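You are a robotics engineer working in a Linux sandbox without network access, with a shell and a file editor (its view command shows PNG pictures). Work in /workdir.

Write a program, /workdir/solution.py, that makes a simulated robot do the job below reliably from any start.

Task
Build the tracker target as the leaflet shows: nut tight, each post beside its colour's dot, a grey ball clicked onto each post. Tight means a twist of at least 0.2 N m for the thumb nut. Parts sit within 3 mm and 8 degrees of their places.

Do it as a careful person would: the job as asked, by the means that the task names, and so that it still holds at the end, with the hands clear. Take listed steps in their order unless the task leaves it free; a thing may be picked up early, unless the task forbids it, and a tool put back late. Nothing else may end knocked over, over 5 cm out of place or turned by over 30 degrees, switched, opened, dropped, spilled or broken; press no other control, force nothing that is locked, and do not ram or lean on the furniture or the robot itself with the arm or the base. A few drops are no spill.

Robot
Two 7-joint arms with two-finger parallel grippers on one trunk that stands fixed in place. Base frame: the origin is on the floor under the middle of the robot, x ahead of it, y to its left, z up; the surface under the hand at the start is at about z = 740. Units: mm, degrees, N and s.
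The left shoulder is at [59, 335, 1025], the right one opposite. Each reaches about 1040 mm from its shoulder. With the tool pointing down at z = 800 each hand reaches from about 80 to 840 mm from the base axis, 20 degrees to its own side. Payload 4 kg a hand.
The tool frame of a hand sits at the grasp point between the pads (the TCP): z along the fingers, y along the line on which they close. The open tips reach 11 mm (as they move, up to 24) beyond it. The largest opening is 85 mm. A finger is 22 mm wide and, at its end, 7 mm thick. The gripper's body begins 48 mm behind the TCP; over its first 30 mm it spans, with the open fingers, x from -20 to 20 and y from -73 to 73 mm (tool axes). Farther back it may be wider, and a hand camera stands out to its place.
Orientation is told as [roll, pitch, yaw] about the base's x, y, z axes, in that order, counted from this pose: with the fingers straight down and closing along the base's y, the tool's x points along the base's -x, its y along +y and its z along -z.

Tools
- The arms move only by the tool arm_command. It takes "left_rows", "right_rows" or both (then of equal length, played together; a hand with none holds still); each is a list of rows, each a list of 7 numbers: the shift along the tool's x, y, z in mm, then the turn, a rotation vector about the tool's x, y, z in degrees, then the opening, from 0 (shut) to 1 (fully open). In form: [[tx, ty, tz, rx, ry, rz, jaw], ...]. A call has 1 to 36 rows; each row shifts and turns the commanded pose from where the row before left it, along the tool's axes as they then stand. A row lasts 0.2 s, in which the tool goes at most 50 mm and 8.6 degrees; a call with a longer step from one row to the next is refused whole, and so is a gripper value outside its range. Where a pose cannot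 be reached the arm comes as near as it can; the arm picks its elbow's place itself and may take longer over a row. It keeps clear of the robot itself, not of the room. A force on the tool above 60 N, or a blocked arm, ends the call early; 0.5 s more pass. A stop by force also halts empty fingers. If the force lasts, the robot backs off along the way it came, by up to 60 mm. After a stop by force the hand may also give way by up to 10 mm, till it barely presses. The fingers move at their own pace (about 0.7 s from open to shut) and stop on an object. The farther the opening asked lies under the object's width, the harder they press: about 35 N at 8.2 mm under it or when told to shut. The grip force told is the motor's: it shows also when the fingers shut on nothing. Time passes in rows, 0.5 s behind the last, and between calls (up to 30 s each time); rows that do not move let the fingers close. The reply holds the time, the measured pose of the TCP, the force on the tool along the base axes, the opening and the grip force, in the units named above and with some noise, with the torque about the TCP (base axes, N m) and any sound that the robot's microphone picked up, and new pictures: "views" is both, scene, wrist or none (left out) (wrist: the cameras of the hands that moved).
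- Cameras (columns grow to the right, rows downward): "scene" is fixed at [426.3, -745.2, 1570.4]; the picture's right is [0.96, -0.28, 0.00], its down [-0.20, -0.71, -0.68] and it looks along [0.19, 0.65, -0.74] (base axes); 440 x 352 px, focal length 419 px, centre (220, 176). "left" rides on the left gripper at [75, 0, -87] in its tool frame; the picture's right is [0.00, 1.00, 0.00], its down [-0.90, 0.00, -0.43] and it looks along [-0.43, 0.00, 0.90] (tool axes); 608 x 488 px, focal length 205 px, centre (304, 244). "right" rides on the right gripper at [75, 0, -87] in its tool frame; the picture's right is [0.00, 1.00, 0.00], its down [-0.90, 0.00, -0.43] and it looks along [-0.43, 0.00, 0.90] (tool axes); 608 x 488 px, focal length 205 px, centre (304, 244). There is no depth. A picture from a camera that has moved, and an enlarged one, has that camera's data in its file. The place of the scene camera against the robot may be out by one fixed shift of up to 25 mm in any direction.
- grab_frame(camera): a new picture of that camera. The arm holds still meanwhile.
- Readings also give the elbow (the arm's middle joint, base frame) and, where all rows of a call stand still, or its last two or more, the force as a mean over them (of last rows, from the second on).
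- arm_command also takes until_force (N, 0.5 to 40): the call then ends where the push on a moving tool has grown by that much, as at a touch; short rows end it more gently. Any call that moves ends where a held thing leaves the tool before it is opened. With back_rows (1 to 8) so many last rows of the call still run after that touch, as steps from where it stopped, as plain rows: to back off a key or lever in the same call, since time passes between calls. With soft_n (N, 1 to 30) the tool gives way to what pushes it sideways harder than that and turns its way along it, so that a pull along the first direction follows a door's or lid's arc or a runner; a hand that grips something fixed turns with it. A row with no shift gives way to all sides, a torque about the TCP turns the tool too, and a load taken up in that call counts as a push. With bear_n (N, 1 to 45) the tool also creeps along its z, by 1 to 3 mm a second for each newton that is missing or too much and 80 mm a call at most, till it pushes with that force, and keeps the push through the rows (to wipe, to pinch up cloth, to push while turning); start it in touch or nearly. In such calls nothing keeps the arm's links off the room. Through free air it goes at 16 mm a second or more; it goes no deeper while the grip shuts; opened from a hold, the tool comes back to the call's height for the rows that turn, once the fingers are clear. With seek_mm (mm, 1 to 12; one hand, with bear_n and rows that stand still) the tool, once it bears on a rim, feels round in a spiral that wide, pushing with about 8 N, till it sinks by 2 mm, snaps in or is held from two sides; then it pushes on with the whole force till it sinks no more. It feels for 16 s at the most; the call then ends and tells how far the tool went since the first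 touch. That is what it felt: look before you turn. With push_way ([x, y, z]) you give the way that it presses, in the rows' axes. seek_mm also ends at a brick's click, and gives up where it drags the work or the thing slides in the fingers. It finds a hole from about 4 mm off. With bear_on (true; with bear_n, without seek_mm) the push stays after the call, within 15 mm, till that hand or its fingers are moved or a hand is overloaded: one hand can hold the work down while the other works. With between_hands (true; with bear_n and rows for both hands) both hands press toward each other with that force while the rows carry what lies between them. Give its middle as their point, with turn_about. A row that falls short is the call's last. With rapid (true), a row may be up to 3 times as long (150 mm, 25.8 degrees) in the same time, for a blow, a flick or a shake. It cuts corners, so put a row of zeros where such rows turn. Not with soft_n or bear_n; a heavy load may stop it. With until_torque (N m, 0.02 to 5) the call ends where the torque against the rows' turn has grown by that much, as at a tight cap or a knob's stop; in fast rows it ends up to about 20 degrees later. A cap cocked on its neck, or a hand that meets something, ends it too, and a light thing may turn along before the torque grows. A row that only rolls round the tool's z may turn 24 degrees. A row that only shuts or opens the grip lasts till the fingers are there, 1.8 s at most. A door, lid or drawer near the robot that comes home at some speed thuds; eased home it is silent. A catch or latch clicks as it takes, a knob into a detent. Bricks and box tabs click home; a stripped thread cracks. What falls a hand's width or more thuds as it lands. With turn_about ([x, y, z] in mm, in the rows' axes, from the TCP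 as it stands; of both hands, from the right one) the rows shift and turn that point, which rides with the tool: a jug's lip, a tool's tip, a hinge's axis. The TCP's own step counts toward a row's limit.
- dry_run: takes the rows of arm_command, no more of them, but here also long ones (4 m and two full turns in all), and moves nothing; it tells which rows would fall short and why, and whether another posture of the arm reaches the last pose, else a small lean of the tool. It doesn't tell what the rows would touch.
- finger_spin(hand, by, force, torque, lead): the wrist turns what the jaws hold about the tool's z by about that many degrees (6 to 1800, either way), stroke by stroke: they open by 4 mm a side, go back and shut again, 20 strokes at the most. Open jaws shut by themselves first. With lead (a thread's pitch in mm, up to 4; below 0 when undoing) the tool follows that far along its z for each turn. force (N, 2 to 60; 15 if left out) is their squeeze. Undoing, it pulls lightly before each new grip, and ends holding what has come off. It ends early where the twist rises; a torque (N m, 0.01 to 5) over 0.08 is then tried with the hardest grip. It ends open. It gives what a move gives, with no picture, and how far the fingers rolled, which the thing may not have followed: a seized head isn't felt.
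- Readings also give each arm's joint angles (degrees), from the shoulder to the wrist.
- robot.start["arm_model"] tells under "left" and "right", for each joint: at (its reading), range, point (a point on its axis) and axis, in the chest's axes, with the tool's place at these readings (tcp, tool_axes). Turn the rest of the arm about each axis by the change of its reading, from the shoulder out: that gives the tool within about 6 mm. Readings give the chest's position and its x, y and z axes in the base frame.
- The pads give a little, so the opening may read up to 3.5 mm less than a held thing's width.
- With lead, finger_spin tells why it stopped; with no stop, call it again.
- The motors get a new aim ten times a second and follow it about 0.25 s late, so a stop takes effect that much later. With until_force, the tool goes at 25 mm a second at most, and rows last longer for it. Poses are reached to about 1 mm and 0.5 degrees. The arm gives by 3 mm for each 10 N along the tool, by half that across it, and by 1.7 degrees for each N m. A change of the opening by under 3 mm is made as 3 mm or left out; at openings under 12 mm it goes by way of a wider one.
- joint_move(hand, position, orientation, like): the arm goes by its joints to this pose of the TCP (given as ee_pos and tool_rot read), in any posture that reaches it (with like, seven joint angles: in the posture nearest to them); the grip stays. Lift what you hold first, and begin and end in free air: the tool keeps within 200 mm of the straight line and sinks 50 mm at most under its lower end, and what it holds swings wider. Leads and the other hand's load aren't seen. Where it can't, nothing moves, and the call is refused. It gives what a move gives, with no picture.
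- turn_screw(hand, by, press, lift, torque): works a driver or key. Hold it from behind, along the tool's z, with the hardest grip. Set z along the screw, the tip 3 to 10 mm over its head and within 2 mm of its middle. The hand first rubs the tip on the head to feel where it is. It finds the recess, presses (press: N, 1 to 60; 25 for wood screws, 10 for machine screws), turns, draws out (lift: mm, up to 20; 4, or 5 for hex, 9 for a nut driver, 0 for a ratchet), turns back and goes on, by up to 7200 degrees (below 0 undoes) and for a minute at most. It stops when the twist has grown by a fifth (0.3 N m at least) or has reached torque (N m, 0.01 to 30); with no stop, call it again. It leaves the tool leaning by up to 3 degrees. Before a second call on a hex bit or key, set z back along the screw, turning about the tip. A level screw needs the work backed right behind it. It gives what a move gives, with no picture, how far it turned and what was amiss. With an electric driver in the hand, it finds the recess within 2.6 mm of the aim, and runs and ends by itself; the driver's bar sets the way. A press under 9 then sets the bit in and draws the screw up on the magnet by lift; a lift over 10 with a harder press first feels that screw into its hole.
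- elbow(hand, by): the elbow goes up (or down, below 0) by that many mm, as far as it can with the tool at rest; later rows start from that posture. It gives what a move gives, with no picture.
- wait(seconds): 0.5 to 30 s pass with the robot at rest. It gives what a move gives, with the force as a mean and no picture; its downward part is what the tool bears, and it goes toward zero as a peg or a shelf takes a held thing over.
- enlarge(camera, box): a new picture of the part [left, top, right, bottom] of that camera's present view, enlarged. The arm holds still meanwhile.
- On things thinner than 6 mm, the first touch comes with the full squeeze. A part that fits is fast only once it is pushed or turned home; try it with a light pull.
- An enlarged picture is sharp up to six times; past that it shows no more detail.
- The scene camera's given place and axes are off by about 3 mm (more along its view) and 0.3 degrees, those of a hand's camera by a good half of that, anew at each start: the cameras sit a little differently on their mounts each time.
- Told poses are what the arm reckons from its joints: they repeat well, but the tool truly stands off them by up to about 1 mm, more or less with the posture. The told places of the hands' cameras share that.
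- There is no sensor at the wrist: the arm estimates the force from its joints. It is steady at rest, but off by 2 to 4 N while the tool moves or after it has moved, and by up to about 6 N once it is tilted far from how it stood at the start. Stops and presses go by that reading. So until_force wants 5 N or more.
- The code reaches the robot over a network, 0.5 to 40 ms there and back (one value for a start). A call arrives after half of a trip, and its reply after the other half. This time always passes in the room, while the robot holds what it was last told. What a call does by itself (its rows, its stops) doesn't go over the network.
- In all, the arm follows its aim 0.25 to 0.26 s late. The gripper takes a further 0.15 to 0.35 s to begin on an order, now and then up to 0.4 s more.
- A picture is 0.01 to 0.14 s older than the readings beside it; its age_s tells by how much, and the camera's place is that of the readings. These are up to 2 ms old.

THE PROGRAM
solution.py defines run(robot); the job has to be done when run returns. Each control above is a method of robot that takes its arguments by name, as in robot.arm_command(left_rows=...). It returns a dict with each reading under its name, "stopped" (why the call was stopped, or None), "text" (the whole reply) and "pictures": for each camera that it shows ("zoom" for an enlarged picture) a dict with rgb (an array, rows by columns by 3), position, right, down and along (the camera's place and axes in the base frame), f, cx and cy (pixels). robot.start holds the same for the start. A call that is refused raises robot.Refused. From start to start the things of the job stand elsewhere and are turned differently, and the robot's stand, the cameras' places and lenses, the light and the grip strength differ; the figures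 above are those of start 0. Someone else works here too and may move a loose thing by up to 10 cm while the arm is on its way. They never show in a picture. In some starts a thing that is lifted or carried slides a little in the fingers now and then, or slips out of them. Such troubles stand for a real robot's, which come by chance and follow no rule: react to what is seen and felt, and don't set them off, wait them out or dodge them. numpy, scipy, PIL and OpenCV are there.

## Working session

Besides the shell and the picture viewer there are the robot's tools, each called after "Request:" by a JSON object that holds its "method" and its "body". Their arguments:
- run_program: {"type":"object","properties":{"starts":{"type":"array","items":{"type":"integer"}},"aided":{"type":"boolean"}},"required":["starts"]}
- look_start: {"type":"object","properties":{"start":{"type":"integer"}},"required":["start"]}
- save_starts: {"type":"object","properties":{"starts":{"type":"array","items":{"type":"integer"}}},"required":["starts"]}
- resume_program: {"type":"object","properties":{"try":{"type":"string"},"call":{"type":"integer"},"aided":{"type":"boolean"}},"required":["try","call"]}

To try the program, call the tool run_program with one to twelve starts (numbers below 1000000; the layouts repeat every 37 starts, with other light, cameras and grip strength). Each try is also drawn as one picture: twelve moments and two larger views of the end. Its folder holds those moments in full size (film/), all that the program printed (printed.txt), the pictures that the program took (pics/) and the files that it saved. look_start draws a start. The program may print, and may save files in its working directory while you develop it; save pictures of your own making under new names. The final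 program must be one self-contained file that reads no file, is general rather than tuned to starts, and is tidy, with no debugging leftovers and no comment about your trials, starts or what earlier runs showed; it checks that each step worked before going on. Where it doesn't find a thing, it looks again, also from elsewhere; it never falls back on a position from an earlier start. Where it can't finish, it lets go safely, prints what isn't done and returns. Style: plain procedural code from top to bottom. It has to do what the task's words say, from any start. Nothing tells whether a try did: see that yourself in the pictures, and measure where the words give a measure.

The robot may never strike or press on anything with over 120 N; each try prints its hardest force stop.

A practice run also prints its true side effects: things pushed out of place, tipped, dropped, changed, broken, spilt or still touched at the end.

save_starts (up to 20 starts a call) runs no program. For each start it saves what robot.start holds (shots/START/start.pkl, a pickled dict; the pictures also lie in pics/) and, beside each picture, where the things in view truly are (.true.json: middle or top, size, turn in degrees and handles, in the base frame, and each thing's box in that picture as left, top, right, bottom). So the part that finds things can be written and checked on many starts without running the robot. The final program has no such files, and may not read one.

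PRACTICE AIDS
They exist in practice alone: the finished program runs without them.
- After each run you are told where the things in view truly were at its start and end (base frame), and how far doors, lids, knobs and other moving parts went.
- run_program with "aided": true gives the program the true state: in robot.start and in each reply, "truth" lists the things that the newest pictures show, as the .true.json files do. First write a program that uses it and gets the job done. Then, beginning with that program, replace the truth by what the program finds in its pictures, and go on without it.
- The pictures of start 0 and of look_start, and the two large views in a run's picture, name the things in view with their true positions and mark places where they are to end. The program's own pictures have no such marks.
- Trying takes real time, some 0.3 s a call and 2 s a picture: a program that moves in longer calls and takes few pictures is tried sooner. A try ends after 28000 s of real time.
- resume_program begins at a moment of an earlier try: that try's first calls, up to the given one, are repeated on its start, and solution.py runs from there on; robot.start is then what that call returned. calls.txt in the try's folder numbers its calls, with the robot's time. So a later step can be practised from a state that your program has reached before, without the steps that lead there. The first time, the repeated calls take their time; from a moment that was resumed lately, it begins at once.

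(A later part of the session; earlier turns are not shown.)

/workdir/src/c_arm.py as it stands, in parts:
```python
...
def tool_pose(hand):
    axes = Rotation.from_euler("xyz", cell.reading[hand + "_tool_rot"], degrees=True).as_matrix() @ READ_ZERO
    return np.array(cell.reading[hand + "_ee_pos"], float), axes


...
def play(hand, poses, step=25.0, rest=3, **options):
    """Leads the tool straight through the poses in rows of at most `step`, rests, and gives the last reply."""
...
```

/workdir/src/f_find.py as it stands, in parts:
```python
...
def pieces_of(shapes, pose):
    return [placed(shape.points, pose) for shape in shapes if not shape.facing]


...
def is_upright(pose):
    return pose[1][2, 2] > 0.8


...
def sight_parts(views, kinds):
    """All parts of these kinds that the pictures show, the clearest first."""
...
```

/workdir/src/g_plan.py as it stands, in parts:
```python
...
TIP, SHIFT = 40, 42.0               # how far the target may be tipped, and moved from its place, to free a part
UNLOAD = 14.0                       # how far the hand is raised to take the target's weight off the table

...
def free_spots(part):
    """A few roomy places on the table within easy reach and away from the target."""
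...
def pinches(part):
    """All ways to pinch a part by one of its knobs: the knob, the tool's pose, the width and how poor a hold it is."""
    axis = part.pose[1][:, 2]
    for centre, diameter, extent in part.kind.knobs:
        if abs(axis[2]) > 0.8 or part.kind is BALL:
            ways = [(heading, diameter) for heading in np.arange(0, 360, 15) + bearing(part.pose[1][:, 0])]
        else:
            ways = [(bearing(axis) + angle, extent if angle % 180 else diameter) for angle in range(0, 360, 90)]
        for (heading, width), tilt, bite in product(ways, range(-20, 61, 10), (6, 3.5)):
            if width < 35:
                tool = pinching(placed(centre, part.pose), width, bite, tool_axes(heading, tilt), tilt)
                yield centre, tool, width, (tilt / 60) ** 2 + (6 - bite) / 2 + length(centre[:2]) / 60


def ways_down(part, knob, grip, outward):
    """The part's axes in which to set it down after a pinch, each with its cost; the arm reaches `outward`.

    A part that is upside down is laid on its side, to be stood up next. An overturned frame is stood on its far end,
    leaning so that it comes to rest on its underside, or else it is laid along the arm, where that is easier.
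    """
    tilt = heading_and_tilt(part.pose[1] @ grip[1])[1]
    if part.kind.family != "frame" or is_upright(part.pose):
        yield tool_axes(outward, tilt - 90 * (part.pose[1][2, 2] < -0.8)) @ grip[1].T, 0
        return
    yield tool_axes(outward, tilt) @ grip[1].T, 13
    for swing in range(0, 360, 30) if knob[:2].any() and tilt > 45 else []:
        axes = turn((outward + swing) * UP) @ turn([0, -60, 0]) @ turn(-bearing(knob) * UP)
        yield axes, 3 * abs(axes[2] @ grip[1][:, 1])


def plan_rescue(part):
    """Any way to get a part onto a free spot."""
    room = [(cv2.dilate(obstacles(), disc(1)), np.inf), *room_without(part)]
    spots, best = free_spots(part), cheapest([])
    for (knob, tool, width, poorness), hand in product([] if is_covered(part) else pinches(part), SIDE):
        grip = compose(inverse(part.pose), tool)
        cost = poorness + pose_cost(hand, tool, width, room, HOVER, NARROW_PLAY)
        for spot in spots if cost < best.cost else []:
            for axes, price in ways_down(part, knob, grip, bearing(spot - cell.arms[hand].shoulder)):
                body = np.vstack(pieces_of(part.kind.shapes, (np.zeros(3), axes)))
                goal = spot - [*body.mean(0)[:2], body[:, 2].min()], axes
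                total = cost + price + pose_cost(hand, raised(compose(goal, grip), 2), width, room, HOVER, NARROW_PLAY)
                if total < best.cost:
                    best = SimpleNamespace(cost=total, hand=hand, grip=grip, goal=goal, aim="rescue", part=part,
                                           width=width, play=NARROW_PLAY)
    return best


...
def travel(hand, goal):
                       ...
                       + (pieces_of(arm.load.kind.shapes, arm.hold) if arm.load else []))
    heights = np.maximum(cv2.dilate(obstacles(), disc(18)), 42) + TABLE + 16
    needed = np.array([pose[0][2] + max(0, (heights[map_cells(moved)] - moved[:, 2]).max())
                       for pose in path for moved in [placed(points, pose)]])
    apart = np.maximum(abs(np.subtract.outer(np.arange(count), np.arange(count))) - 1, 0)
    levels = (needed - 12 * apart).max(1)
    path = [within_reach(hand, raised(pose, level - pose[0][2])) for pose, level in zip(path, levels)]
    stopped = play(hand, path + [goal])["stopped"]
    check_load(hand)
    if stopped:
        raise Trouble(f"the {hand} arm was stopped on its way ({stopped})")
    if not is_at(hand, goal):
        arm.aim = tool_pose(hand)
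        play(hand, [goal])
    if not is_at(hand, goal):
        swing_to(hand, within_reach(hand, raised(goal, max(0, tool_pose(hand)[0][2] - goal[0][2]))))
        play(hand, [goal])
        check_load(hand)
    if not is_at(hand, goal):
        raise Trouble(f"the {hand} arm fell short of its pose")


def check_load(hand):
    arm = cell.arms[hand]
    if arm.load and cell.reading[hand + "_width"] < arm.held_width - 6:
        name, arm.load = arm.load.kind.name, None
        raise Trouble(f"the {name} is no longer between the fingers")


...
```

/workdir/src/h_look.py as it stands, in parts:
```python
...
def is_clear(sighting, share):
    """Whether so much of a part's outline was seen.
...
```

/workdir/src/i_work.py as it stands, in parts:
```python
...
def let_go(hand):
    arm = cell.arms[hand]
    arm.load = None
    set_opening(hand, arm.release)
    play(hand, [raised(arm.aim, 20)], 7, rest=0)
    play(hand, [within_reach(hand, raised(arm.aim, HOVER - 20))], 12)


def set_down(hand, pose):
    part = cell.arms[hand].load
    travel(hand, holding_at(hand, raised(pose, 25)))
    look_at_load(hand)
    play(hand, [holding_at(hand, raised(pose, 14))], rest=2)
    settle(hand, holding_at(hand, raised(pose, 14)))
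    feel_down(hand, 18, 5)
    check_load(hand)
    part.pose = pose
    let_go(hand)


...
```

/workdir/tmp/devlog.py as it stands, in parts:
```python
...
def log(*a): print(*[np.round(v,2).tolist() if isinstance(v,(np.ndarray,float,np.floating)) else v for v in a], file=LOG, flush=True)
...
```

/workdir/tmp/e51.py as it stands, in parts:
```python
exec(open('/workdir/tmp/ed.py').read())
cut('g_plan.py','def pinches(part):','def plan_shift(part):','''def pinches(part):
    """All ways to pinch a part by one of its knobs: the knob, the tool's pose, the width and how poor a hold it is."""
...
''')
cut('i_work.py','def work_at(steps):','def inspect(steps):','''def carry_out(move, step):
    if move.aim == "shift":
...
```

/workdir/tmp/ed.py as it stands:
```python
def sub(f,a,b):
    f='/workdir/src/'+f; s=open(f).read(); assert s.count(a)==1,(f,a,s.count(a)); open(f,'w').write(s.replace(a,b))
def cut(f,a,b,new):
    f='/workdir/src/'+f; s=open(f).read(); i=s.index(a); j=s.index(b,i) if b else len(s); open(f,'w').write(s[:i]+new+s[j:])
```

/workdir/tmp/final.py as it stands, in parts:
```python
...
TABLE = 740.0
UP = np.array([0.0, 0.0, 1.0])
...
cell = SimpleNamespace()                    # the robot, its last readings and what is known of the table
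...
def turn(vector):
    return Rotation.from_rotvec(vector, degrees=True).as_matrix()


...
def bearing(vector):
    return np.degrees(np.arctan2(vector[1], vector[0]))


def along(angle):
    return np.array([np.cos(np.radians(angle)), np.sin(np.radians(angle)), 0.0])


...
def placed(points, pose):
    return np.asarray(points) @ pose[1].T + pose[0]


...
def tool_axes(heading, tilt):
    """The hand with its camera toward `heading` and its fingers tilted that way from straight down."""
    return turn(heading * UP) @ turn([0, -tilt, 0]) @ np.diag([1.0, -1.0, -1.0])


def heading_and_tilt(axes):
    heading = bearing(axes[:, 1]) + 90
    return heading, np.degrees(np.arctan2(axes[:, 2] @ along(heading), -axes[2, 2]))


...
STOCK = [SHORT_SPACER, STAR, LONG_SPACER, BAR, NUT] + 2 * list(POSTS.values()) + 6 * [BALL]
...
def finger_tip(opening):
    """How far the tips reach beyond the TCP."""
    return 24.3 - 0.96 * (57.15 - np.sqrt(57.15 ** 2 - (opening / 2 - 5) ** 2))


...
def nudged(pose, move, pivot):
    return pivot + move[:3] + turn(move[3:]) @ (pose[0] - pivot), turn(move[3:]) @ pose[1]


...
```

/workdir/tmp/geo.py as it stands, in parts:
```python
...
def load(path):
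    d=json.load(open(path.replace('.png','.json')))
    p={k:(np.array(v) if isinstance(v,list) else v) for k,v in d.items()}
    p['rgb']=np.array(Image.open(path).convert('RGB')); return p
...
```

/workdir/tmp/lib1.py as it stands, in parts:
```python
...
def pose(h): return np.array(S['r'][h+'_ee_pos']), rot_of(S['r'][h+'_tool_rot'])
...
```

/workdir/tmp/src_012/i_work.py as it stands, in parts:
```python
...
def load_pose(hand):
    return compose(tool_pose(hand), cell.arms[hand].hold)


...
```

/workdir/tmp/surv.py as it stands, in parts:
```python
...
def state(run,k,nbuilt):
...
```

Request:
{"method": "run_program", "body": {"starts": [103,104]}}

```text
start 103: the program ran to its end; ended at 698 s after 284 calls; force stops 0; side effects: none; picture: runs/052_start103/film.png
truly, at the start (base frame, mm): short spacer middle [784.0, 487.0, 750.0], turned 136.0 degrees; four-armed star middle [843.0, 298.0, 748.0], turned 121.0 degrees; long spacer middle [473.0, -234.0, 755.0], turned 116.0 degrees; two-armed bar middle [759.0, -165.0, 748.0], turned 8.0 degrees; long post middle [637.0, 405.0, 784.0], turned -90.0 degrees; medium post middle [583.0, 355.0, 774.0], turned -90.0 degrees; short post middle [574.0, 178.0, 760.0], turned -142.0 degrees; medium post middle [637.0, 355.0, 774.0], turned -90.0 degrees; long post middle [637.0, 305.0, 784.0], turned -90.0 degrees; short post middle [553.0, 411.0, 760.0], turned -79.0 degrees; thumb nut middle [586.0, -121.0, 747.0], turned -57.0 degrees; marker ball middle [452.0, -182.0, 752.0], turned 112.0 degrees; marker ball middle [598.0, -236.0, 760.0], turned 119.0 degrees; marker ball middle [564.0, -313.0, 760.0], turned 28.0 degrees; marker ball middle [658.0, -193.0, 760.0], turned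 -177.0 degrees; marker ball middle [695.0, -151.0, 752.0], turned 32.0 degrees
truly, at the end (base frame, mm): short spacer middle [784.0, 487.0, 750.0], turned 136.0 degrees; four-armed star middle [419.0, -406.0, 748.0], turned 129.0 degrees; long spacer middle [473.0, -234.0, 755.0], turned 116.0 degrees; two-armed bar middle [474.0, -87.0, 748.0], turned 95.0 degrees; long post middle [637.0, 405.0, 784.0], turned -90.0 degrees; medium post middle [583.0, 355.0, 774.0], turned -90.0 degrees; short post middle [574.0, 178.0, 760.0], turned -142.0 degrees; medium post middle [637.0, 355.0, 774.0], turned -90.0 degrees; long post middle [637.0, 305.0, 784.0], turned -90.0 degrees; short post middle [553.0, 411.0, 760.0], turned -79.0 degrees; thumb nut middle [586.0, -121.0, 747.0], turned -57.0 degrees; marker ball middle [452.0, -182.0, 752.0], turned 112.0 degrees; marker ball middle [598.0, -236.0, 760.0], turned 119.0 degrees; marker ball middle [564.0, -313.0, 760.0], turned 28.0 degrees; marker ball middle [658.0, -193.0, 760.0], turned -177.0 degrees; marker ball middle [695.0, -151.0, 752.0], turned 32.0 degrees
bar 180 0 ([465.0, 278.0, 740.0], np.float64(1.0))
star 180 0 ([445.0, 14.0, 756.0], np.float64(-1.0))
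star 180 1 ([418.0, -403.0, 740.0], np.float64(1.0))
bar 90 0 ([476.0, -87.0, 740.0], np.float64(1.0))

start 104: the program ran to its end; ended at 428 s after 188 calls; force stops 0; side effects: none; picture: runs/052_start104/film.png
truly, at the start (base frame, mm): short spacer middle [449.0, 32.0, 750.0], turned 157.0 degrees; four-armed star middle [706.0, 335.0, 748.0], turned -83.0 degrees; long spacer middle [531.0, -169.0, 755.0], turned 139.0 degrees; two-armed bar middle [770.0, -287.0, 748.0], turned 78.0 degrees; long post middle [587.0, 305.0, 784.0], turned -90.0 degrees; medium post middle [533.0, 255.0, 774.0], turned -90.0 degrees; short post middle [590.0, 98.0, 760.0], turned -62.0 degrees; medium post middle [587.0, 255.0, 774.0], turned -90.0 degrees; long post middle [587.0, 205.0, 784.0], turned -90.0 degrees; short post middle [387.0, 295.0, 760.0], turned 123.0 degrees; thumb nut middle [457.0, -57.0, 747.0], turned 41.0 degrees; marker ball middle [609.0, -173.0, 752.0], turned 45.0 degrees; marker ball middle [542.0, -343.0, 760.0], turned -100.0 degrees; marker ball middle [407.0, -367.0, 752.0], turned 64.0 degrees; marker ball middle [582.0, -302.0, 760.0], turned -82.0 degrees; marker ball middle [587.0, -345.0, 760.0], turned -90.0 degrees
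truly, at the end (base frame, mm): short spacer middle [449.0, 32.0, 750.0], turned 157.0 degrees; four-armed star middle [706.0, 335.0, 748.0], turned -83.0 degrees; long spacer middle [531.0, -169.0, 755.0], turned 139.0 degrees; two-armed bar middle [404.0, -280.0, 748.0], turned -106.0 degrees; long post middle [587.0, 305.0, 784.0], turned -90.0 degrees; medium post middle [533.0, 255.0, 774.0], turned -90.0 degrees; short post middle [590.0, 98.0, 760.0], turned -62.0 degrees; medium post middle [587.0, 255.0, 774.0], turned -90.0 degrees; long post middle [587.0, 205.0, 784.0], turned -90.0 degrees; short post middle [387.0, 295.0, 760.0], turned 123.0 degrees; thumb nut middle [457.0, -57.0, 747.0], turned 41.0 degrees; marker ball middle [609.0, -173.0, 752.0], turned 45.0 degrees; marker ball middle [542.0, -343.0, 760.0], turned -100.0 degrees; marker ball middle [407.0, -367.0, 752.0], turned 64.0 degrees; marker ball middle [582.0, -302.0, 760.0], turned -82.0 degrees; marker ball middle [587.0, -345.0, 760.0], turned -90.0 degrees
bar 180 0 ([401.0, -279.0, 740.0], np.float64(1.0))
star 180 0 ([704.0, 334.0, 740.0], np.float64(1.0))
bar 90 0 ([401.0, -279.0, 740.0], np.float64(1.0))
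```

```bash
cd /workdir; for r in 052_start103 052_start104; do grep -A22 -m1 FORCE runs/$r/log.txt | cut -c1-190; grep -E 'FORCE|PLAN' runs/$r/log.txt; done
```

```text
FORCE bar 180 5.86
  46 arm_c r 67.4 [508.5, -345.6, 966.8] 0.2 14.9 F [4.0, 0.5, 0.6] w 85.1 0.1 [-19, 15, -20, 107, 7, 43, -4]  
  47 arm_c r 72.1 [330.2, -479.6, 979.6] 0.2 0.4 F [1.6, 0.9, 0.6] w 85.1 0.0 [-41, 5, -12, 114, 1, 60, 28]  
  48 arm_c l 78.9 [642.4, 273.2, 870.2] -27.4 26.3 F [-0.5, -0.5, -0.5] w 23.7 0.0 [-10, 35, -14, 100, -10, 21, 36]  
  49 arm_c l 85.0 [747.5, -101.3, 817.6] -52.1 49.9 F [-0.1, -0.7, -1.0] w 23.7 0.0 [8, 65, -32, 72, -4, 4, 44]  
close 51 bar [759.41, -167.7, 740.0] [1.54, 0.07, 0.0] True [0.89]
  52 arm_c l 86.4 [749.2, -101.3, 792.3] -52.0 49.9 F [-0.4, -1.2, 0.1] w 23.7 0.1 [8, 68, -33, 71, -3, 2, 45]  
  53 arm_c l 88.7 [749.4, -100.9, 763.5] -52.0 50.0 F [-0.8, -2.3, 1.1] w 23.7 0.1 [8, 71, -34, 70, -1, 0, 46] {'until_force': 8} 
  54 arm_c l 91.2 [748.8, -101.2, 764.0] -51.9 50.3 F [-0.4, -2.0, 2.3] w 17.7 43.8 [7, 71, -34, 71, -1, 0, 46]  
  55 arm_c l 92.5 [748.6, -101.4, 776.9] -52.0 49.9 F [-0.5, -2.0, -1.8] w 17.7 44.1 [8, 70, -33, 71, -2, 1, 45]  
  56 arm_c l 94.5 [749.2, -100.9, 817.8] -52.0 50.0 F [-0.8, 0.4, -0.3] w 17.7 43.4 [8, 65, -32, 71, -3, 4, 43]  
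  57 arm_c l 100.8 [472.5, 118.3, 910.4] -71.1 -24.0 F [0.7, -1.1, -1.8] w 17.7 43.9 [34, 42, -3, 75, 15, 83, 29]  
  58 arm_c l 106.9 [454.4, 254.4, 870.9] -84.7 -76.8 F [0.0, 1.4, -3.7] w 17.7 44.1 [52, 64, 13, 86, 39, 91, -1]  
   search 0.32 72.25 79.6 
load 59 bar 0.32 [1.52, 0.13, -0.4] [0.46, 1.84, -0.38]
  60 arm_c l 108.2 [454.2, 253.3, 858.7] -84.4 -78.2 F [0.1, 0.9, -4.9] w 17.7 43.9 [51, 66, 13, 83, 39, 92, -1]  
  61 arm_c l 110.7 [453.8, 252.7, 844.3] -84.3 -78.2 F [-0.2, 1.9, -4.7] w 17.7 44.2 [51, 68, 13, 83, 38, 92, -2] {'until_force': 5} ["STOP:stopped in row 10 (left hand): the force on the to
  62 arm_c l 113.4 [453.8, 252.7, 844.4] -84.4 -78.2 F [-0.2, 1.9, -4.1] w 23.7 0.1 [51, 68, 13, 83, 38, 92, -2]  
  63 arm_c l 114.6 [454.4, 253.1, 864.2] -84.3 -78.1 F [-0.9, 2.1, -3.5] w 23.7 0.0 [51, 66, 13, 84, 39, 93, -1]  
  64 arm_c l 116.3 [453.7, 253.0, 899.4] -84.3 -78.2 F [-0.5, 1.4, -4.9] w 23.7 0.0 [52, 62, 13, 85, 40, 95, 0]  
  65 arm_c l 122.0 [428.3, 426.0, 895.2] -40.8 -38.0 F [1.0, 0.8, -1.6] w 85.1 0.0 [8, 40, 8, 90, 18, 80, 32]  
  66 arm_c l 126.8 [455.6, 609.5, 990.7] -0.0 -0.3 F [-0.5, -1.1, -1.9] w 85.1 0.2 [-26, 26, 13, 82, -5, 71, 40]  
  68 arm_c l 130.3 [555.0, 610.5, 989.7] 0.1 15.7 F [0.4, -1.3, -1.7] w 85.1 0.1 [-28, 28, 9, 81, -15, 58, 43]  
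FORCE bar 180 5.86
FORCE star 180 9.28
PLAN right 10.28 102.13 50.0 268.01 -70.59 [418.63, -385.31, 804.5]
FORCE bar 90 9.65
FORCE bar 180 3.76
  46 arm_c r 70.4 [706.6, -270.8, 818.1] 2.9 49.9 F [3.7, 0.8, 2.4] w 24.4 0.1 [33, 53, 41, 114, 30, -37, -52]  
close 48 bar [772.94, -287.11, 740.0] [-0.39, -0.02, 0.0] True [0.93]
  49 arm_c r 71.8 [705.8, -270.8, 793.0] 2.9 49.9 F [4.6, 1.2, 2.7] w 24.4 0.0 [34, 57, 41, 114, 27, -40, -52]  
  50 arm_c r 72.9 [707.3, -270.9, 792.9] 3.4 49.9 F [4.3, 2.0, 1.7] w 24.4 0.1 [33, 57, 41, 114, 28, -40, -52]  
  51 arm_c r 74.0 [706.2, -270.4, 792.8] 3.4 50.3 F [2.9, 0.8, 1.6] w 24.4 0.1 [34, 58, 41, 114, 27, -41, -51]  
  52 arm_c r 75.1 [705.9, -271.3, 792.9] 2.9 49.9 F [3.6, 1.4, 0.2] w 24.4 0.1 [34, 57, 41, 114, 27, -40, -52]  
  53 arm_c r 76.2 [707.3, -270.9, 792.9] 2.9 49.9 F [2.6, 1.3, 0.5] w 24.4 0.0 [34, 57, 41, 114, 27, -40, -52]  
  54 arm_c r 77.3 [706.2, -270.7, 792.6] 3.4 50.3 F [4.6, 0.2, 0.8] w 24.4 0.0 [34, 58, 41, 114, 26, -41, -51]  
  55 arm_c r 79.6 [706.3, -271.1, 763.5] 3.3 50.4 F [4.2, 0.9, 4.3] w 24.4 0.1 [33, 62, 40, 113, 23, -44, -50] {'until_force': 8} 
  56 arm_c r 82.1 [705.5, -270.8, 763.9] 3.4 50.4 F [4.3, 1.4, 2.5] w 17.7 35.7 [34, 62, 41, 114, 23, -44, -50]  
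  57 arm_c r 83.4 [706.1, -270.7, 776.8] 3.4 50.3 F [3.0, 1.8, -1.0] w 17.7 35.6 [34, 60, 41, 114, 25, -43, -51]  
  58 arm_c r 85.3 [705.7, -270.8, 817.9] 3.4 50.3 F [3.4, 1.9, 0.5] w 17.7 36.4 [34, 53, 41, 115, 29, -38, -51]  
  59 arm_c r 90.7 [447.3, -360.0, 923.0] -30.2 -20.4 F [2.0, -0.5, 0.8] w 17.1 35.5 [-33, 38, -39, 89, 12, 77, -37]  
  60 arm_c r 95.8 [420.7, -276.8, 872.1] -54.4 -71.8 F [2.6, -0.4, 1.7] w 17.1 35.9 [-44, 70, -41, 83, -12, 86, -28]  
   search 0.89 187.07 187.07 
load 61 bar 0.89 [-1.19, -0.18, 0.32] [-1.24, 0.11, 1.03]
  62 arm_c r 97.1 [421.3, -278.1, 860.7] -55.1 -72.4 F [1.0, -0.8, 2.3] w 17.1 35.8 [-44, 71, -41, 83, -11, 85, -27]  
  63 arm_c r 98.2 [421.5, -277.2, 860.8] -55.4 -72.3 F [2.2, -0.3, 2.1] w 17.1 35.6 [-44, 71, -41, 84, -12, 85, -27]  
  64 arm_c r 100.5 [422.3, -277.0, 847.7] -55.5 -72.3 F [1.6, -1.4, 0.9] w 17.7 36.3 [-44, 73, -42, 83, -10, 84, -27] {'until_force': 5} ["STOP:stopped in row 9 (right hand): the force on th
  65 arm_c r 102.8 [421.4, -276.6, 847.5] -55.5 -72.3 F [2.3, -0.7, 1.7] w 24.4 0.0 [-44, 73, -42, 83, -10, 84, -27]  
  66 arm_c r 103.9 [422.2, -277.2, 867.6] -55.5 -72.2 F [1.7, -1.0, 0.9] w 24.4 0.2 [-45, 71, -42, 84, -11, 85, -28]  
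  67 arm_c r 105.6 [421.3, -277.1, 902.5] -55.5 -72.3 F [2.1, -1.6, 0.1] w 24.4 0.1 [-45, 67, -43, 84, -14, 87, -29]  
FORCE bar 180 3.76
FORCE star 180 inf
FORCE bar 90 inf
```

```bash
cd /workdir; cat > tmp/e52.py <<'E'
exec(open('/workdir/tmp/ed.py').read())
sub('g_plan.py','''turn([0, -60, 0]) @ turn(-bearing(knob) * UP)''','''turn([0, -PROP, 0]) @ turn(-bearing(knob) * UP)''')
sub('g_plan.py','''UNLOAD = 14.0 ''','''PROP = 60                           # the slope at which an overturned frame is stood on its end
UNLOAD = 14.0 ''')
sub('i_work.py','''def set_down(hand, pose):
    part = cell.arms[hand].load
''','''def ease_down(hand):
    """Lowers a frame that stands on its far end till it lies all but flat; it turns between the pads as it goes."""
    start = tool_pose(hand)
    heading, tilt = heading_and_tilt(start[1])
    body = np.vstack(pieces_of(cell.arms[hand].load.kind.shapes, load_pose(hand)))
    foot = body[body[:, 2].argmin()]
    play(hand, [(nudged(start, np.r_[0, 0, 0, share * (PROP - 4) * along(heading + 90)], foot)[0],
                 tool_axes(heading, (1 - share) * tilt)) for share in np.linspace(0.05, 1, 20)], 6)


def set_down(hand, pose):
    part = cell.arms[hand].load
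''')
sub('i_work.py','''    check_load(hand)
    part.pose = pose
    let_go(hand)
''','''    check_load(hand)
    if part.kind.family == "frame" and tool_pose(hand)[1][2, 1] ** 2 < 0.1 and heading_and_tilt(tool_pose(hand)[1])[1] < -45:
        ease_down(hand)
    part.pose = pose
    let_go(hand)
''')
E
python tmp/e52.py; sed -i 's/^TESTS = .*/TESTS = [(BAR, 180), (STAR, 180), (BAR, 180)]/' tmp/flip.py; tmp/mk.sh tmp/flip.py
```

```text
1818 solution.py
```

Request:
{"method": "run_program", "body": {"starts": [103,105]}}

```text
start 103: the program ran to its end; ended at 1176 s after 472 calls; force stops 1, the hardest at 66 N; side effects: none; picture: runs/053_start103/film.png
truly, at the start (base frame, mm): short spacer middle [784.0, 487.0, 750.0], turned 136.0 degrees; four-armed star middle [843.0, 298.0, 748.0], turned 121.0 degrees; long spacer middle [473.0, -234.0, 755.0], turned 116.0 degrees; two-armed bar middle [759.0, -165.0, 748.0], turned 8.0 degrees; long post middle [637.0, 405.0, 784.0], turned -90.0 degrees; medium post middle [583.0, 355.0, 774.0], turned -90.0 degrees; short post middle [574.0, 178.0, 760.0], turned -142.0 degrees; medium post middle [637.0, 355.0, 774.0], turned -90.0 degrees; long post middle [637.0, 305.0, 784.0], turned -90.0 degrees; short post middle [553.0, 411.0, 760.0], turned -79.0 degrees; thumb nut middle [586.0, -121.0, 747.0], turned -57.0 degrees; marker ball middle [452.0, -182.0, 752.0], turned 112.0 degrees; marker ball middle [598.0, -236.0, 760.0], turned 119.0 degrees; marker ball middle [564.0, -313.0, 760.0], turned 28.0 degrees; marker ball middle [658.0, -193.0, 760.0], turned -177.0 degrees; marker ball middle [695.0, -151.0, 752.0], turned 32.0 degrees
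truly, at the end (base frame, mm): short spacer middle [784.0, 487.0, 750.0], turned 136.0 degrees; four-armed star middle [428.0, -430.0, 748.0], turned 118.0 degrees; long spacer middle [473.0, -234.0, 755.0], turned 116.0 degrees; two-armed bar middle [522.0, -50.0, 748.0], turned 7.0 degrees; long post middle [637.0, 405.0, 784.0], turned -90.0 degrees; medium post middle [583.0, 355.0, 774.0], turned -90.0 degrees; short post middle [574.0, 178.0, 760.0], turned -142.0 degrees; medium post middle [637.0, 355.0, 774.0], turned -90.0 degrees; long post middle [637.0, 305.0, 784.0], turned -90.0 degrees; short post middle [553.0, 411.0, 760.0], turned -79.0 degrees; thumb nut middle [586.0, -121.0, 747.0], turned -57.0 degrees; marker ball middle [452.0, -182.0, 752.0], turned 112.0 degrees; marker ball middle [598.0, -236.0, 760.0], turned 119.0 degrees; marker ball middle [564.0, -313.0, 760.0], turned 28.0 degrees; marker ball middle [658.0, -193.0, 760.0], turned -177.0 degrees; marker ball middle [695.0, -151.0, 752.0], turned 32.0 degrees
bar 180 0 ([413.0, 287.0, 756.0], np.float64(-1.0))
bar 180 1 ([480.0, -77.0, 756.0], np.float64(-1.0))
bar 180 2 ([450.0, 331.0, 740.0], np.float64(1.0))
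star 180 0 ([454.0, 41.0, 756.0], np.float64(-1.0))
trouble the star is no longer between the fingers
star 180 1 ([449.0, -527.0, 756.0], np.float64(-1.0))
star 180 2 ([429.0, -428.0, 740.0], np.float64(1.0))
bar 180 0 ([522.0, -53.0, 740.0], np.float64(1.0))

start 105: the program ran to its end; ended at 839 s after 349 calls; force stops 0; side effects: none; picture: runs/053_start105/film.png
truly, at the start (base frame, mm): short spacer middle [742.0, 7.0, 750.0], turned -109.0 degrees; four-armed star middle [704.0, 159.0, 748.0], turned -135.0 degrees; long spacer middle [542.0, -544.0, 755.0], turned -75.0 degrees; two-armed bar middle [705.0, -276.0, 748.0], turned -138.0 degrees; long post middle [587.0, 255.0, 784.0], turned -90.0 degrees; medium post middle [533.0, 205.0, 774.0], turned -90.0 degrees; short post middle [499.0, 167.0, 760.0], turned 38.0 degrees; medium post middle [587.0, 205.0, 774.0], turned -90.0 degrees; long post middle [587.0, 155.0, 784.0], turned -90.0 degrees; short post middle [451.0, 291.0, 760.0], turned 3.0 degrees; thumb nut middle [535.0, -202.0, 747.0], turned 44.0 degrees; marker ball middle [500.0, -329.0, 752.0], turned 173.0 degrees; marker ball middle [435.0, -369.0, 752.0], turned -112.0 degrees; marker ball middle [514.0, -483.0, 752.0], turned -53.0 degrees; marker ball middle [558.0, -398.0, 760.0], turned 20.0 degrees; marker ball middle [600.0, -397.0, 760.0], turned -82.0 degrees
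truly, at the end (base frame, mm): short spacer middle [742.0, 7.0, 750.0], turned -109.0 degrees; four-armed star middle [434.0, 53.0, 748.0], turned 85.0 degrees; long spacer middle [542.0, -544.0, 755.0], turned -75.0 degrees; two-armed bar middle [377.0, 351.0, 748.0], turned 170.0 degrees; long post middle [587.0, 255.0, 784.0], turned -90.0 degrees; medium post middle [533.0, 205.0, 774.0], turned -90.0 degrees; short post middle [499.0, 167.0, 760.0], turned 38.0 degrees; medium post middle [587.0, 205.0, 774.0], turned -90.0 degrees; long post middle [587.0, 155.0, 784.0], turned -90.0 degrees; short post middle [451.0, 291.0, 760.0], turned 3.0 degrees; thumb nut middle [535.0, -202.0, 747.0], turned 44.0 degrees; marker ball middle [500.0, -329.0, 752.0], turned 173.0 degrees; marker ball middle [435.0, -369.0, 752.0], turned -112.0 degrees; marker ball middle [514.0, -483.0, 752.0], turned -53.0 degrees; marker ball middle [558.0, -398.0, 760.0], turned 20.0 degrees; marker ball middle [600.0, -397.0, 760.0], turned -82.0 degrees
trouble the bar is no longer between the fingers
bar 180 0 ([706.0, -270.0, 740.0], np.float64(1.0))
star 180 0 ([413.0, -205.0, 756.0], np.float64(-1.0))
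star 180 1 ([435.0, 54.0, 740.0], np.float64(1.0))
bar 180 0 ([447.0, -263.0, 755.0], np.float64(-0.0))
bar 180 1 ([377.0, 354.0, 740.0], np.float64(1.0))
```

```bash
cd /workdir; for r in 053_start103 053_start105; do echo $r; python - <<E
import re
L=open('runs/$r/log.txt').read().split('\n')
for i,l in enumerate(L):
    if l.startswith(('FORCE','PLAN','load','outline')): print(l[:110].replace('np.float64',''))
    if "'until_force': 5" in l:
        for m in L[i:i+4]: print(re.sub(r'\[-?\d+(, -?\d+){6}\]','',m)[:100], m[m.find('STOP'):][:90] if 'STOP' in m and m is not l else '')
E
done
```

```text
053_start103
FORCE bar 180 7.0
load 59 bar 0.96 [-1.46, 0.83, -0.34] [-0.48, -0.8, 0.4]
  62 arm_c l 111.9 [458.1, 254.8, 847.7] -76.0 -71.9 F [0.0, 0.8, -3.9] w 17.9 44.0  {'until_force': 
  63 arm_c l 116.8 [467.7, 213.4, 799.0] -76.4 -34.1 F [0.2, 0.6, -0.9] w 17.7 44.1    
  64 arm_c l 121.7 [473.1, 201.8, 763.8] -76.3 -0.1 F [-10.0, 6.7, 47.3] w 0.0 35.0    
  65 arm_c l 125.3 [474.0, 201.4, 764.2] -76.3 -0.0 F [0.0, -0.5, -0.3] w 23.9 0.1    
outline bar 99 [((0.96), (-1.0), [413.0, 287.0, 756.0]), ((0.95), (-1.
PLAN left 13.0 -1.09 -0.0 -44.56 0.0 [479.45, -77.94, 756.0]
load 119 bar 0.96 [-0.47, -0.44, 0.69] [-0.0, 0.16, 0.19]
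  122 arm_c l 269.9 [482.4, -79.2, 765.2] -44.4 0.0 F [-0.2, -0.3, 0.4] w 29.7 43.8  {'until_force': 
  123 arm_c l 272.2 [482.4, -79.2, 765.2] -44.0 -0.0 F [-0.8, -0.5, 0.3] w 36.1 0.1    
  124 arm_c l 273.4 [482.0, -79.2, 785.7] -43.9 0.0 F [0.8, 0.2, -0.8] w 36.1 0.0    
  125 arm_c l 275.1 [481.9, -79.1, 820.8] -43.9 0.0 F [-0.8, -0.3, -1.3] w 36.1 0.1    
outline bar 121 [((0.93), (-1.0), [480.0, -77.0, 756.0]), ((0.93), (-1
PLAN left 5.23 -44.22 50.0 80.99 -70.33 [439.83, 307.34, 797.54]
load 180 bar 0.56 [2.48, -0.91, 1.45] [-3.39, 8.49, 2.45]
  183 arm_c l 431.8 [445.9, 352.9, 826.6] 78.4 -79.8 F [-0.9, 0.3, 2.0] w 17.7 44.0  {'until_force': 
  184 arm_c l 436.7 [454.0, 390.4, 772.9] 78.2 -35.8 F [-0.3, -1.2, 0.1] w 17.9 43.7    
  185 arm_c l 439.7 [453.6, 387.7, 766.2] 78.2 -14.1 F [0.6, 1.0, 3.1] w 17.9 43.4   ['STOP:stopped  STOP:stopped in row 13 (left hand): the force on the tool passed its limit at 66 N (the re
  186 arm_c l 442.3 [453.7, 387.4, 766.2] 78.1 -13.9 F [1.4, -0.9, -0.1] w 24.4 0.0   ['stops so far 
FORCE star 180 9.28
load 241 star 0.92 [-1.62, -1.85, 0.55] [0.13, -1.0, -0.11]
  245 arm_c l 589.0 [470.8, 38.3, 897.9] 52.3 -69.4 F [-0.5, -1.6, -0.3] w 17.9 44.2  {'until_force' 
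  246 arm_c l 593.9 [510.8, 90.6, 823.4] 52.5 -31.1 F [-0.4, -0.5, -0.2] w 17.9 43.6   ['stops so fa 
  247 arm_c l 598.6 [525.0, 101.3, 764.2] 51.9 -0.3 F [-7.7, -0.6, 37.1] w 17.7 44.0   ['stops so fa 
  248 arm_c l 601.4 [525.3, 101.3, 764.2] 51.9 -0.2 F [-0.6, -0.2, 0.6] w 23.7 0.1   ['stops so far: 
outline star 130 [((0.88), (-1.0), [454.0, 41.0, 756.0]), ((0.88), (-1
PLAN right 9.99 96.11 50.0 268.01 -70.59 [418.63, -385.31, 804.5]
outline star 208 [((0.84), (-1.0), [449.0, -527.0, 756.0]), ((0.85), (
PLAN right 10.42 38.78 50.0 268.01 -70.59 [418.63, -385.31, 804.5]
load 356 star 0.94 [-0.59, 0.71, 1.57] [0.27, -0.23, -0.22]
  364 arm_c r 901.5 [415.5, -434.3, 871.5] -91.7 -71.1 F [-0.3, 3.3, 0.9] w 17.7 44.6  {'until_force 
  365 arm_c r 906.4 [414.3, -488.4, 809.7] -91.8 -31.4 F [2.0, 2.3, 3.5] w 17.7 43.8   ['stops so fa 
  366 arm_c r 911.2 [413.8, -497.7, 764.1] -91.6 0.1 F [-8.0, 14.8, 49.0] w 17.7 44.3   ['stops so f 
  367 arm_c r 914.8 [414.4, -498.7, 764.5] -91.5 1.0 F [-0.5, 0.6, 0.8] w 23.7 0.0   ['stops so far: 
FORCE bar 180 6.19
load 422 bar 0.91 [0.11, 1.27, 1.18] [0.78, -0.15, -0.45]
  427 arm_c r 1057.2 [470.1, -32.0, 850.4] 104.8 -64.5 F [0.2, 3.8, 2.7] w 17.7 43.8  {'until_force' 
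  428 arm_c r 1059.3 [470.2, -32.5, 850.7] 104.7 -64.1 F [0.5, 3.6, 1.3] w 23.7 0.0   ['stops so far 
  429 arm_c r 1060.5 [470.0, -32.9, 871.1] 104.5 -63.9 F [-0.4, 2.6, 1.4] w 23.7 0.1   ['stops so fa 
  430 arm_c r 1062.2 [470.1, -33.0, 906.1] 104.7 -64.1 F [-0.2, 2.8, -0.4] w 23.7 0.2   ['stops so f 
053_start105
FORCE bar 180 7.37
FORCE star 180 6.77
load 109 star 0.34 [0.09, -0.45, -3.34] [0.0, 8.28, -0.0]
  111 arm_c r 238.1 [407.0, -157.0, 882.6] 99.9 -78.0 F [1.6, -0.8, 4.4] w 16.6 40.5  {'until_force' 
  112 arm_c r 240.4 [407.2, -158.0, 882.2] 99.6 -77.5 F [-0.4, 0.8, 2.0] w 24.0 0.0    
  113 arm_c r 241.5 [406.2, -157.2, 902.2] 99.6 -77.4 F [-1.1, -1.8, -0.2] w 24.0 0.0    
  114 arm_c r 243.2 [406.4, -157.4, 936.9] 99.6 -77.5 F [-0.8, -0.4, -1.0] w 24.0 0.0    
outline star 276 [((0.81), (-1.0), [413.0, -205.0, 756.0]), ((0.82), (
PLAN left 5.24 -48.98 50.0 44.55 -70.15 [404.21, 25.58, 809.7]
load 170 star 0.92 [-0.13, -1.06, 1.05] [-0.31, -0.02, 0.26]
  180 arm_c l 418.2 [437.5, 58.5, 871.3] 44.1 -70.1 F [1.7, 0.4, 1.2] w 17.9 39.9  {'until_force': 5 
  181 arm_c l 423.1 [476.1, 96.5, 808.6] 44.3 -31.5 F [-1.0, -1.6, 1.6] w 17.6 39.2    
  182 arm_c l 427.8 [482.6, 102.2, 764.1] 44.6 -0.2 F [-18.6, -0.4, 48.3] w 17.9 39.6    
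  183 arm_c l 431.1 [483.7, 103.0, 764.2] 44.7 0.0 F [-0.4, 0.4, 0.5] w 24.0 0.0    
FORCE bar 180 5.96
load 242 bar 0.95 [-0.8, -1.15, -0.36] [-0.87, -0.44, 0.73]
  246 arm_c r 571.8 [429.7, -276.4, 847.3] -56.7 -73.0 F [-2.0, -1.7, 1.0] w 17.6 39.8  {'until_forc 
  247 arm_c r 573.9 [429.8, -276.3, 847.3] -56.7 -73.0 F [-2.2, -1.7, 0.7] w 23.7 0.1    
  248 arm_c r 575.0 [429.0, -276.1, 867.9] -56.7 -73.0 F [-2.1, -2.1, -1.2] w 23.7 0.0    
  249 arm_c r 576.7 [429.3, -276.1, 902.7] -56.7 -73.0 F [-1.2, -2.9, -0.7] w 23.7 0.1    
outline bar 65 [((0.77), (-0.0), [447.0, -263.0, 755.0]), ((0.83), (-0
PLAN left 3.78 -73.89 50.0 -20.58 -41.54 [387.43, 385.29, 792.33]
load 303 bar 0.55 [-1.21, -0.36, 0.58] [0.0, -2.42, 0.0]
  306 arm_c l 729.1 [390.5, 353.2, 855.1] -20.1 -38.7 F [0.4, 1.5, 0.3] w 14.1 39.9  {'until_force': 
  307 arm_c l 731.2 [390.6, 354.2, 855.1] -20.1 -38.7 F [0.0, 0.9, -0.6] w 20.5 0.4    
  308 arm_c l 732.3 [390.0, 353.9, 875.5] -20.0 -38.5 F [-1.2, -0.3, -2.3] w 20.5 0.9    
  309 arm_c l 734.0 [390.3, 354.3, 909.8] -20.0 -38.6 F [-0.3, -1.1, -2.6] w 20.5 0.1    
```

```bash
cd /workdir; grep -A12 -m1 FORCE runs/053_start105/log.txt | sed -E 's/\[-?[0-9]+(, -?[0-9]+){6}\]//' | cut -c1-210; grep -A14 'PLAN right 9.99' runs/053_start103/log.txt | sed -E 's/\[-?[0-9]+(, -?[0-9]+){6}\]//; s/..stops so far[^]]*//' | cut -c1-210
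```

```text
FORCE bar 180 7.37
  46 arm_c r 71.5 [659.5, -227.8, 820.5] -17.6 50.1 F [-0.7, -1.0, 0.3] w 24.3 0.1   
close 48 bar [702.39, -273.74, 740.0] [1.03, 0.25, 0.0] True [0.91]
  49 arm_c r 73.0 [660.6, -228.0, 795.5] -17.6 50.1 F [-1.0, -1.5, 1.0] w 24.3 0.1   
  50 arm_c r 74.0 [660.9, -227.0, 795.5] -17.7 50.0 F [-1.7, -2.1, 0.9] w 24.3 0.0   
  51 arm_c r 76.3 [661.0, -226.4, 765.7] -17.6 50.0 F [-1.4, -2.9, 2.3] w 24.3 0.1  {'until_force': 8} 
  52 arm_c r 78.8 [661.0, -226.4, 765.8] -17.7 50.1 F [-1.2, -2.8, 2.3] w 16.6 40.0   
  53 arm_c r 80.4 [661.1, -226.5, 779.1] -17.7 50.0 F [0.5, -2.0, -2.5] w 0.0 28.3   ['STOP:stopped in row 4 (right hand): the held thing left the tool; the commanded pose is now the measured one']
  54 arm_c r 82.3 [660.5, -227.6, 821.2] -17.7 50.0 F [-0.4, -1.5, 0.0] w 0.0 28.6   
  55 arm_c r 87.3 [530.8, -377.8, 887.9] -8.1 22.5 F [0.1, -0.9, -0.7] w 0.0 28.5   
  56 arm_c r 92.0 [329.7, -480.4, 980.0] -0.1 -0.0 F [-0.3, -0.5, -0.3] w 0.0 28.3   
  57 arm_c l 96.2 [455.0, 609.5, 991.2] 0.0 -0.0 F [-0.4, 0.0, -0.9] w 85.1 0.0   
  59 arm_c l 99.7 [555.4, 609.8, 991.2] -0.0 16.1 F [-1.0, 1.2, -0.8] w 85.1 0.1   
PLAN right 9.99 96.11 50.0 268.01 -70.59 [418.63, -385.31, 804.5]
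  290 arm_c r 718.6 [628.9, -7.5, 902.4] 52.2 42.3 F [2.6, 3.3, 2.3] w 23.7 0.2   ]
  291 arm_c r 723.1 [476.6, -38.7, 821.0] 96.1 49.9 F [0.2, 2.5, 4.2] w 23.7 0.0   ]
close 293 star [456.0, 41.08, 756.0] [2.14, 0.26, 0.0] False [0.82]
  294 arm_c r 724.5 [478.6, -38.8, 796.0] 96.1 49.9 F [0.2, 3.0, 0.8] w 23.7 0.0   ]
  295 arm_c r 725.6 [478.1, -39.5, 795.1] 96.4 50.3 F [0.3, 2.4, -0.2] w 23.7 0.0   ]
  296 arm_c r 726.8 [476.6, -38.6, 795.1] 96.4 49.8 F [2.1, 2.2, -0.7] w 23.7 0.1   ]
  297 arm_c r 727.9 [477.8, -39.6, 795.4] 95.9 49.8 F [0.4, 2.6, 1.0] w 23.7 0.1   ]
  298 arm_c r 729.0 [476.8, -38.7, 794.1] 96.4 50.3 F [-0.1, 2.9, -0.1] w 23.7 0.1   ]
  299 arm_c r 730.1 [477.3, -39.4, 795.2] 95.8 49.8 F [0.1, 2.0, 0.9] w 23.7 0.0   ]
  300 arm_c r 732.4 [477.2, -38.9, 765.7] 95.9 49.8 F [1.2, 2.7, 1.5] w 23.7 0.0  {'until_force': 8} ]
  301 arm_c r 734.9 [477.2, -39.0, 765.7] 95.9 49.8 F [1.0, 2.3, 1.7] w 17.7 43.9   ]
  302 arm_c r 736.2 [476.9, -39.5, 779.5] 95.9 49.6 F [0.3, 2.4, -3.2] w 17.7 43.9   ]
  303 arm_c r 738.2 [477.2, -39.3, 820.3] 95.8 49.7 F [0.6, 1.8, -2.3] w 17.7 43.7   ]
  304 arm_c r 745.5 [538.5, -443.9, 952.4] 22.7 2.8 F [0.6, 2.7, 0.8] w 17.7 44.1   ]
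```

```bash
cd /workdir; cat > tmp/e53.py <<'E'
exec(open('/workdir/tmp/ed.py').read())
cut('i_work.py','def ease_down(hand):','def set_down','''def ease_down(hand):
    """Lowers a frame that stands on its far end till it lies all but flat; it turns between the pads as it goes."""
    arm, start = cell.arms[hand], tool_pose(hand)
    heading, tilt = heading_and_tilt(start[1])
    pinch = (finger_tip(arm.held_width) - 5) * UP
    span = np.linalg.norm(np.vstack(pieces_of(arm.load.kind.shapes, arm.hold)) - pinch, axis=1).max()
    slope = np.arcsin(min((placed(pinch, start)[2] - TABLE - 4) / span, 1))
    angles = np.linspace(slope, 10 / span, 20)
    arc = span * (np.outer(np.cos(angles), along(heading)) + np.outer(np.sin(angles), UP))
    turns = [tool_axes(heading, angle) for angle in np.linspace(tilt, 0, 20)]
    play(hand, [(placed(pinch, start) + point - arc[0] - axes @ pinch, axes) for point, axes in zip(arc, turns)], 6,
         until_force=15)


''')
sub('i_work.py','''    if part.kind.family == "frame" and tool_pose(hand)[1][2, 1] ** 2 < 0.1 and heading_and_tilt(tool_pose(hand)[1])[1] < -45:
''','''    if part.kind.family == "frame" and heading_and_tilt(tool_pose(hand)[1])[1] < -50:
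''')
sub('g_plan.py','''            ways = [(heading, diameter) for heading in np.arange(0, 360, 15) + bearing(part.pose[1][:, 0])]
''','''            outward = bearing(part.pose[1] @ along(bearing(centre)))
            ways = [(outward + angle, diameter) for angle in range(0, 360, 15)]
''')
cut('g_plan.py','''    tilt = heading_and_tilt(part.pose[1] @ grip[1])[1]
    if part.kind.family''','def plan_rescue','''    tilt, is_upside_down = heading_and_tilt(part.pose[1] @ grip[1])[1], part.pose[1][2, 2] < -0.8
    if part.kind.family != "frame" or is_upright(part.pose):
        yield tool_axes(outward, tilt - 90 * is_upside_down) @ grip[1].T, 0
        return
    yield tool_axes(outward, tilt) @ grip[1].T, 13
    for swing in range(0, 360, 30) if knob[:2].any() and tilt > 45 else []:
        axes = turn((outward + swing) * UP) @ turn([0, -PROP, 0]) @ turn(-bearing(knob) * UP)
        if not is_upside_down or abs(axes[2] @ grip[1][:, 1]) < 0.1:
            yield axes, 0


''')
E
python tmp/e53.py; sed -i 's/^            yield axes, 3 \* abs(axes\[2\] @ grip\[1\]\[:, 1\])/            if roll != 180 or abs(axes[2] @ grip[1][:, 1]) < .1: yield axes, 0/' tmp/flip.py; tmp/mk.sh tmp/flip.py; cat > tmp/t_spots.py <<'E'
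exec(open('/workdir/tmp/surv.py').read())
for run in sorted(os.path.basename(os.path.dirname(f)) for f in glob.glob('/workdir/runs/0[34][3789]_*/views.pkl')):
    try: V,steps=state(run,0,0)
    except Exception as e: continue
    for s in sight_parts(V,STOCK):
        p=next((p for p in cell.parts if p.kind is s.kind and not p.pose),None)
        if p and is_clear(s,.52): p.pose=s.pose
    print(run,[len(free_spots(p)) for p in cell.parts if p.kind.family=='frame'],end='; ',flush=True)
E
timeout 500 python tmp/t_spots.py
```

```text
1824 solution.py
033_start27 [1, 3]; 033_start32 [4, 4]; 033_start35 [3, 4]; 037_start27 [1, 3]; 037_start32 [4, 4]; 037_start35 [3, 4]; 038_start26 [4, 4]; 038_start30 [1, 2]; 038_start33 [1, 4]; 039_start54 [1, 3]; 039_start55 [3, 4]; 039_start56 [5, 5]; 039_start57 [3, 3]; 039_start58 [4, 5]; 039_start59 [0, 2]; 043_start44 [4, 5]; 043_start46 [3, 5]; 043_start62 [1, 3]; 043_start74 [3, 5]; 043_start91 [1, 3]; 043_start95 [4, 5]; 047_start104 [1, 2]; 
```

Request:
{"method": "run_program", "body": {"starts": [102,105]}}

```text
start 102: the program ran to its end; ended at 841 s after 347 calls; force stops 0; side effects: none; picture: runs/054_start102/film.png
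truly, at the start (base frame, mm): short spacer middle [524.0, 39.0, 750.0], turned 39.0 degrees; four-armed star middle [708.0, 96.0, 748.0], turned -5.0 degrees; long spacer middle [454.0, -204.0, 755.0], turned -31.0 degrees; two-armed bar middle [729.0, -237.0, 748.0], turned -148.0 degrees; long post middle [587.0, 255.0, 784.0], turned -90.0 degrees; medium post middle [533.0, 205.0, 774.0], turned -90.0 degrees; short post middle [541.0, 85.0, 760.0], turned 54.0 degrees; medium post middle [587.0, 205.0, 774.0], turned -90.0 degrees; long post middle [587.0, 155.0, 784.0], turned -90.0 degrees; short post middle [651.0, 297.0, 760.0], turned 154.0 degrees; thumb nut middle [564.0, -198.0, 747.0], turned -135.0 degrees; marker ball middle [506.0, -245.0, 752.0], turned 83.0 degrees; marker ball middle [428.0, -414.0, 752.0], turned 42.0 degrees; marker ball middle [523.0, -493.0, 752.0], turned 138.0 degrees; marker ball middle [597.0, -247.0, 752.0], turned 134.0 degrees; marker ball middle [718.0, -341.0, 752.0], turned 145.0 degrees
truly, at the end (base frame, mm): short spacer middle [524.0, 39.0, 750.0], turned 39.0 degrees; four-armed star middle [476.0, -24.0, 756.0], turned -17.0 degrees; long spacer middle [454.0, -204.0, 755.0], turned -31.0 degrees; two-armed bar middle [403.0, 291.0, 748.0], turned -139.0 degrees; long post middle [587.0, 255.0, 784.0], turned -90.0 degrees; medium post middle [533.0, 205.0, 774.0], turned -90.0 degrees; short post middle [541.0, 85.0, 760.0], turned 54.0 degrees; medium post middle [587.0, 205.0, 774.0], turned -90.0 degrees; long post middle [587.0, 155.0, 784.0], turned -90.0 degrees; short post middle [651.0, 297.0, 760.0], turned 154.0 degrees; thumb nut middle [564.0, -198.0, 747.0], turned -135.0 degrees;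 marker ball middle [506.0, -245.0, 752.0], turned 83.0 degrees; marker ball middle [428.0, -414.0, 752.0], turned 42.0 degrees; marker ball middle [523.0, -493.0, 752.0], turned 138.0 degrees; marker ball middle [597.0, -247.0, 752.0], turned 134.0 degrees; marker ball middle [718.0, -341.0, 752.0], turned 145.0 degrees
bar 180 0 ([405.0, 300.0, 756.0], np.float64(-1.0))
bar 180 1 ([411.0, -273.0, 740.0], np.float64(1.0))
trouble the star is no longer between the fingers
star 180 0 ([476.0, -25.0, 740.0], np.float64(1.0))
bar 180 0 ([380.0, -282.0, 756.0], np.float64(-1.0))
bar 180 1 ([401.0, 294.0, 740.0], np.float64(1.0))

start 105: the program ran to its end; ended at 376 s after 167 calls; force stops 0; side effects: none; picture: runs/054_start105/film.png
truly, at the start (base frame, mm): short spacer middle [742.0, 7.0, 750.0], turned -109.0 degrees; four-armed star middle [704.0, 159.0, 748.0], turned -135.0 degrees; long spacer middle [542.0, -544.0, 755.0], turned -75.0 degrees; two-armed bar middle [705.0, -276.0, 748.0], turned -138.0 degrees; long post middle [587.0, 255.0, 784.0], turned -90.0 degrees; medium post middle [533.0, 205.0, 774.0], turned -90.0 degrees; short post middle [499.0, 167.0, 760.0], turned 38.0 degrees; medium post middle [587.0, 205.0, 774.0], turned -90.0 degrees; long post middle [587.0, 155.0, 784.0], turned -90.0 degrees; short post middle [451.0, 291.0, 760.0], turned 3.0 degrees; thumb nut middle [535.0, -202.0, 747.0], turned 44.0 degrees; marker ball middle [500.0, -329.0, 752.0], turned 173.0 degrees; marker ball middle [435.0, -369.0, 752.0], turned -112.0 degrees; marker ball middle [514.0, -483.0, 752.0], turned -53.0 degrees; marker ball middle [558.0, -398.0, 760.0], turned 20.0 degrees; marker ball middle [600.0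, -397.0, 760.0], turned -82.0 degrees
truly, at the end (base frame, mm): short spacer middle [742.0, 7.0, 750.0], turned -109.0 degrees; four-armed star middle [704.0, 159.0, 748.0], turned -135.0 degrees; long spacer middle [542.0, -544.0, 755.0], turned -75.0 degrees; two-armed bar middle [705.0, -276.0, 748.0], turned -138.0 degrees; long post middle [587.0, 255.0, 784.0], turned -90.0 degrees; medium post middle [533.0, 205.0, 774.0], turned -90.0 degrees; short post middle [499.0, 167.0, 760.0], turned 38.0 degrees; medium post middle [587.0, 205.0, 774.0], turned -90.0 degrees; long post middle [587.0, 155.0, 784.0], turned -90.0 degrees; short post middle [451.0, 291.0, 760.0], turned 3.0 degrees; thumb nut middle [535.0, -202.0, 747.0], turned 44.0 degrees; marker ball middle [500.0, -329.0, 752.0], turned 173.0 degrees; marker ball middle [435.0, -369.0, 752.0], turned -112.0 degrees; marker ball middle [514.0, -483.0, 752.0], turned -53.0 degrees; marker ball middle [558.0, -398.0, 760.0], turned 20.0 degrees; marker ball middle [600.0, -397.0, 760.0], turned -82.0 degrees
bar 180 0 ([702.0, -274.0, 740.0], np.float64(1.0))
star 180 0 ([701.0, 159.0, 740.0], np.float64(1.0))
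bar 180 0 ([702.0, -274.0, 740.0], np.float64(1.0))
```

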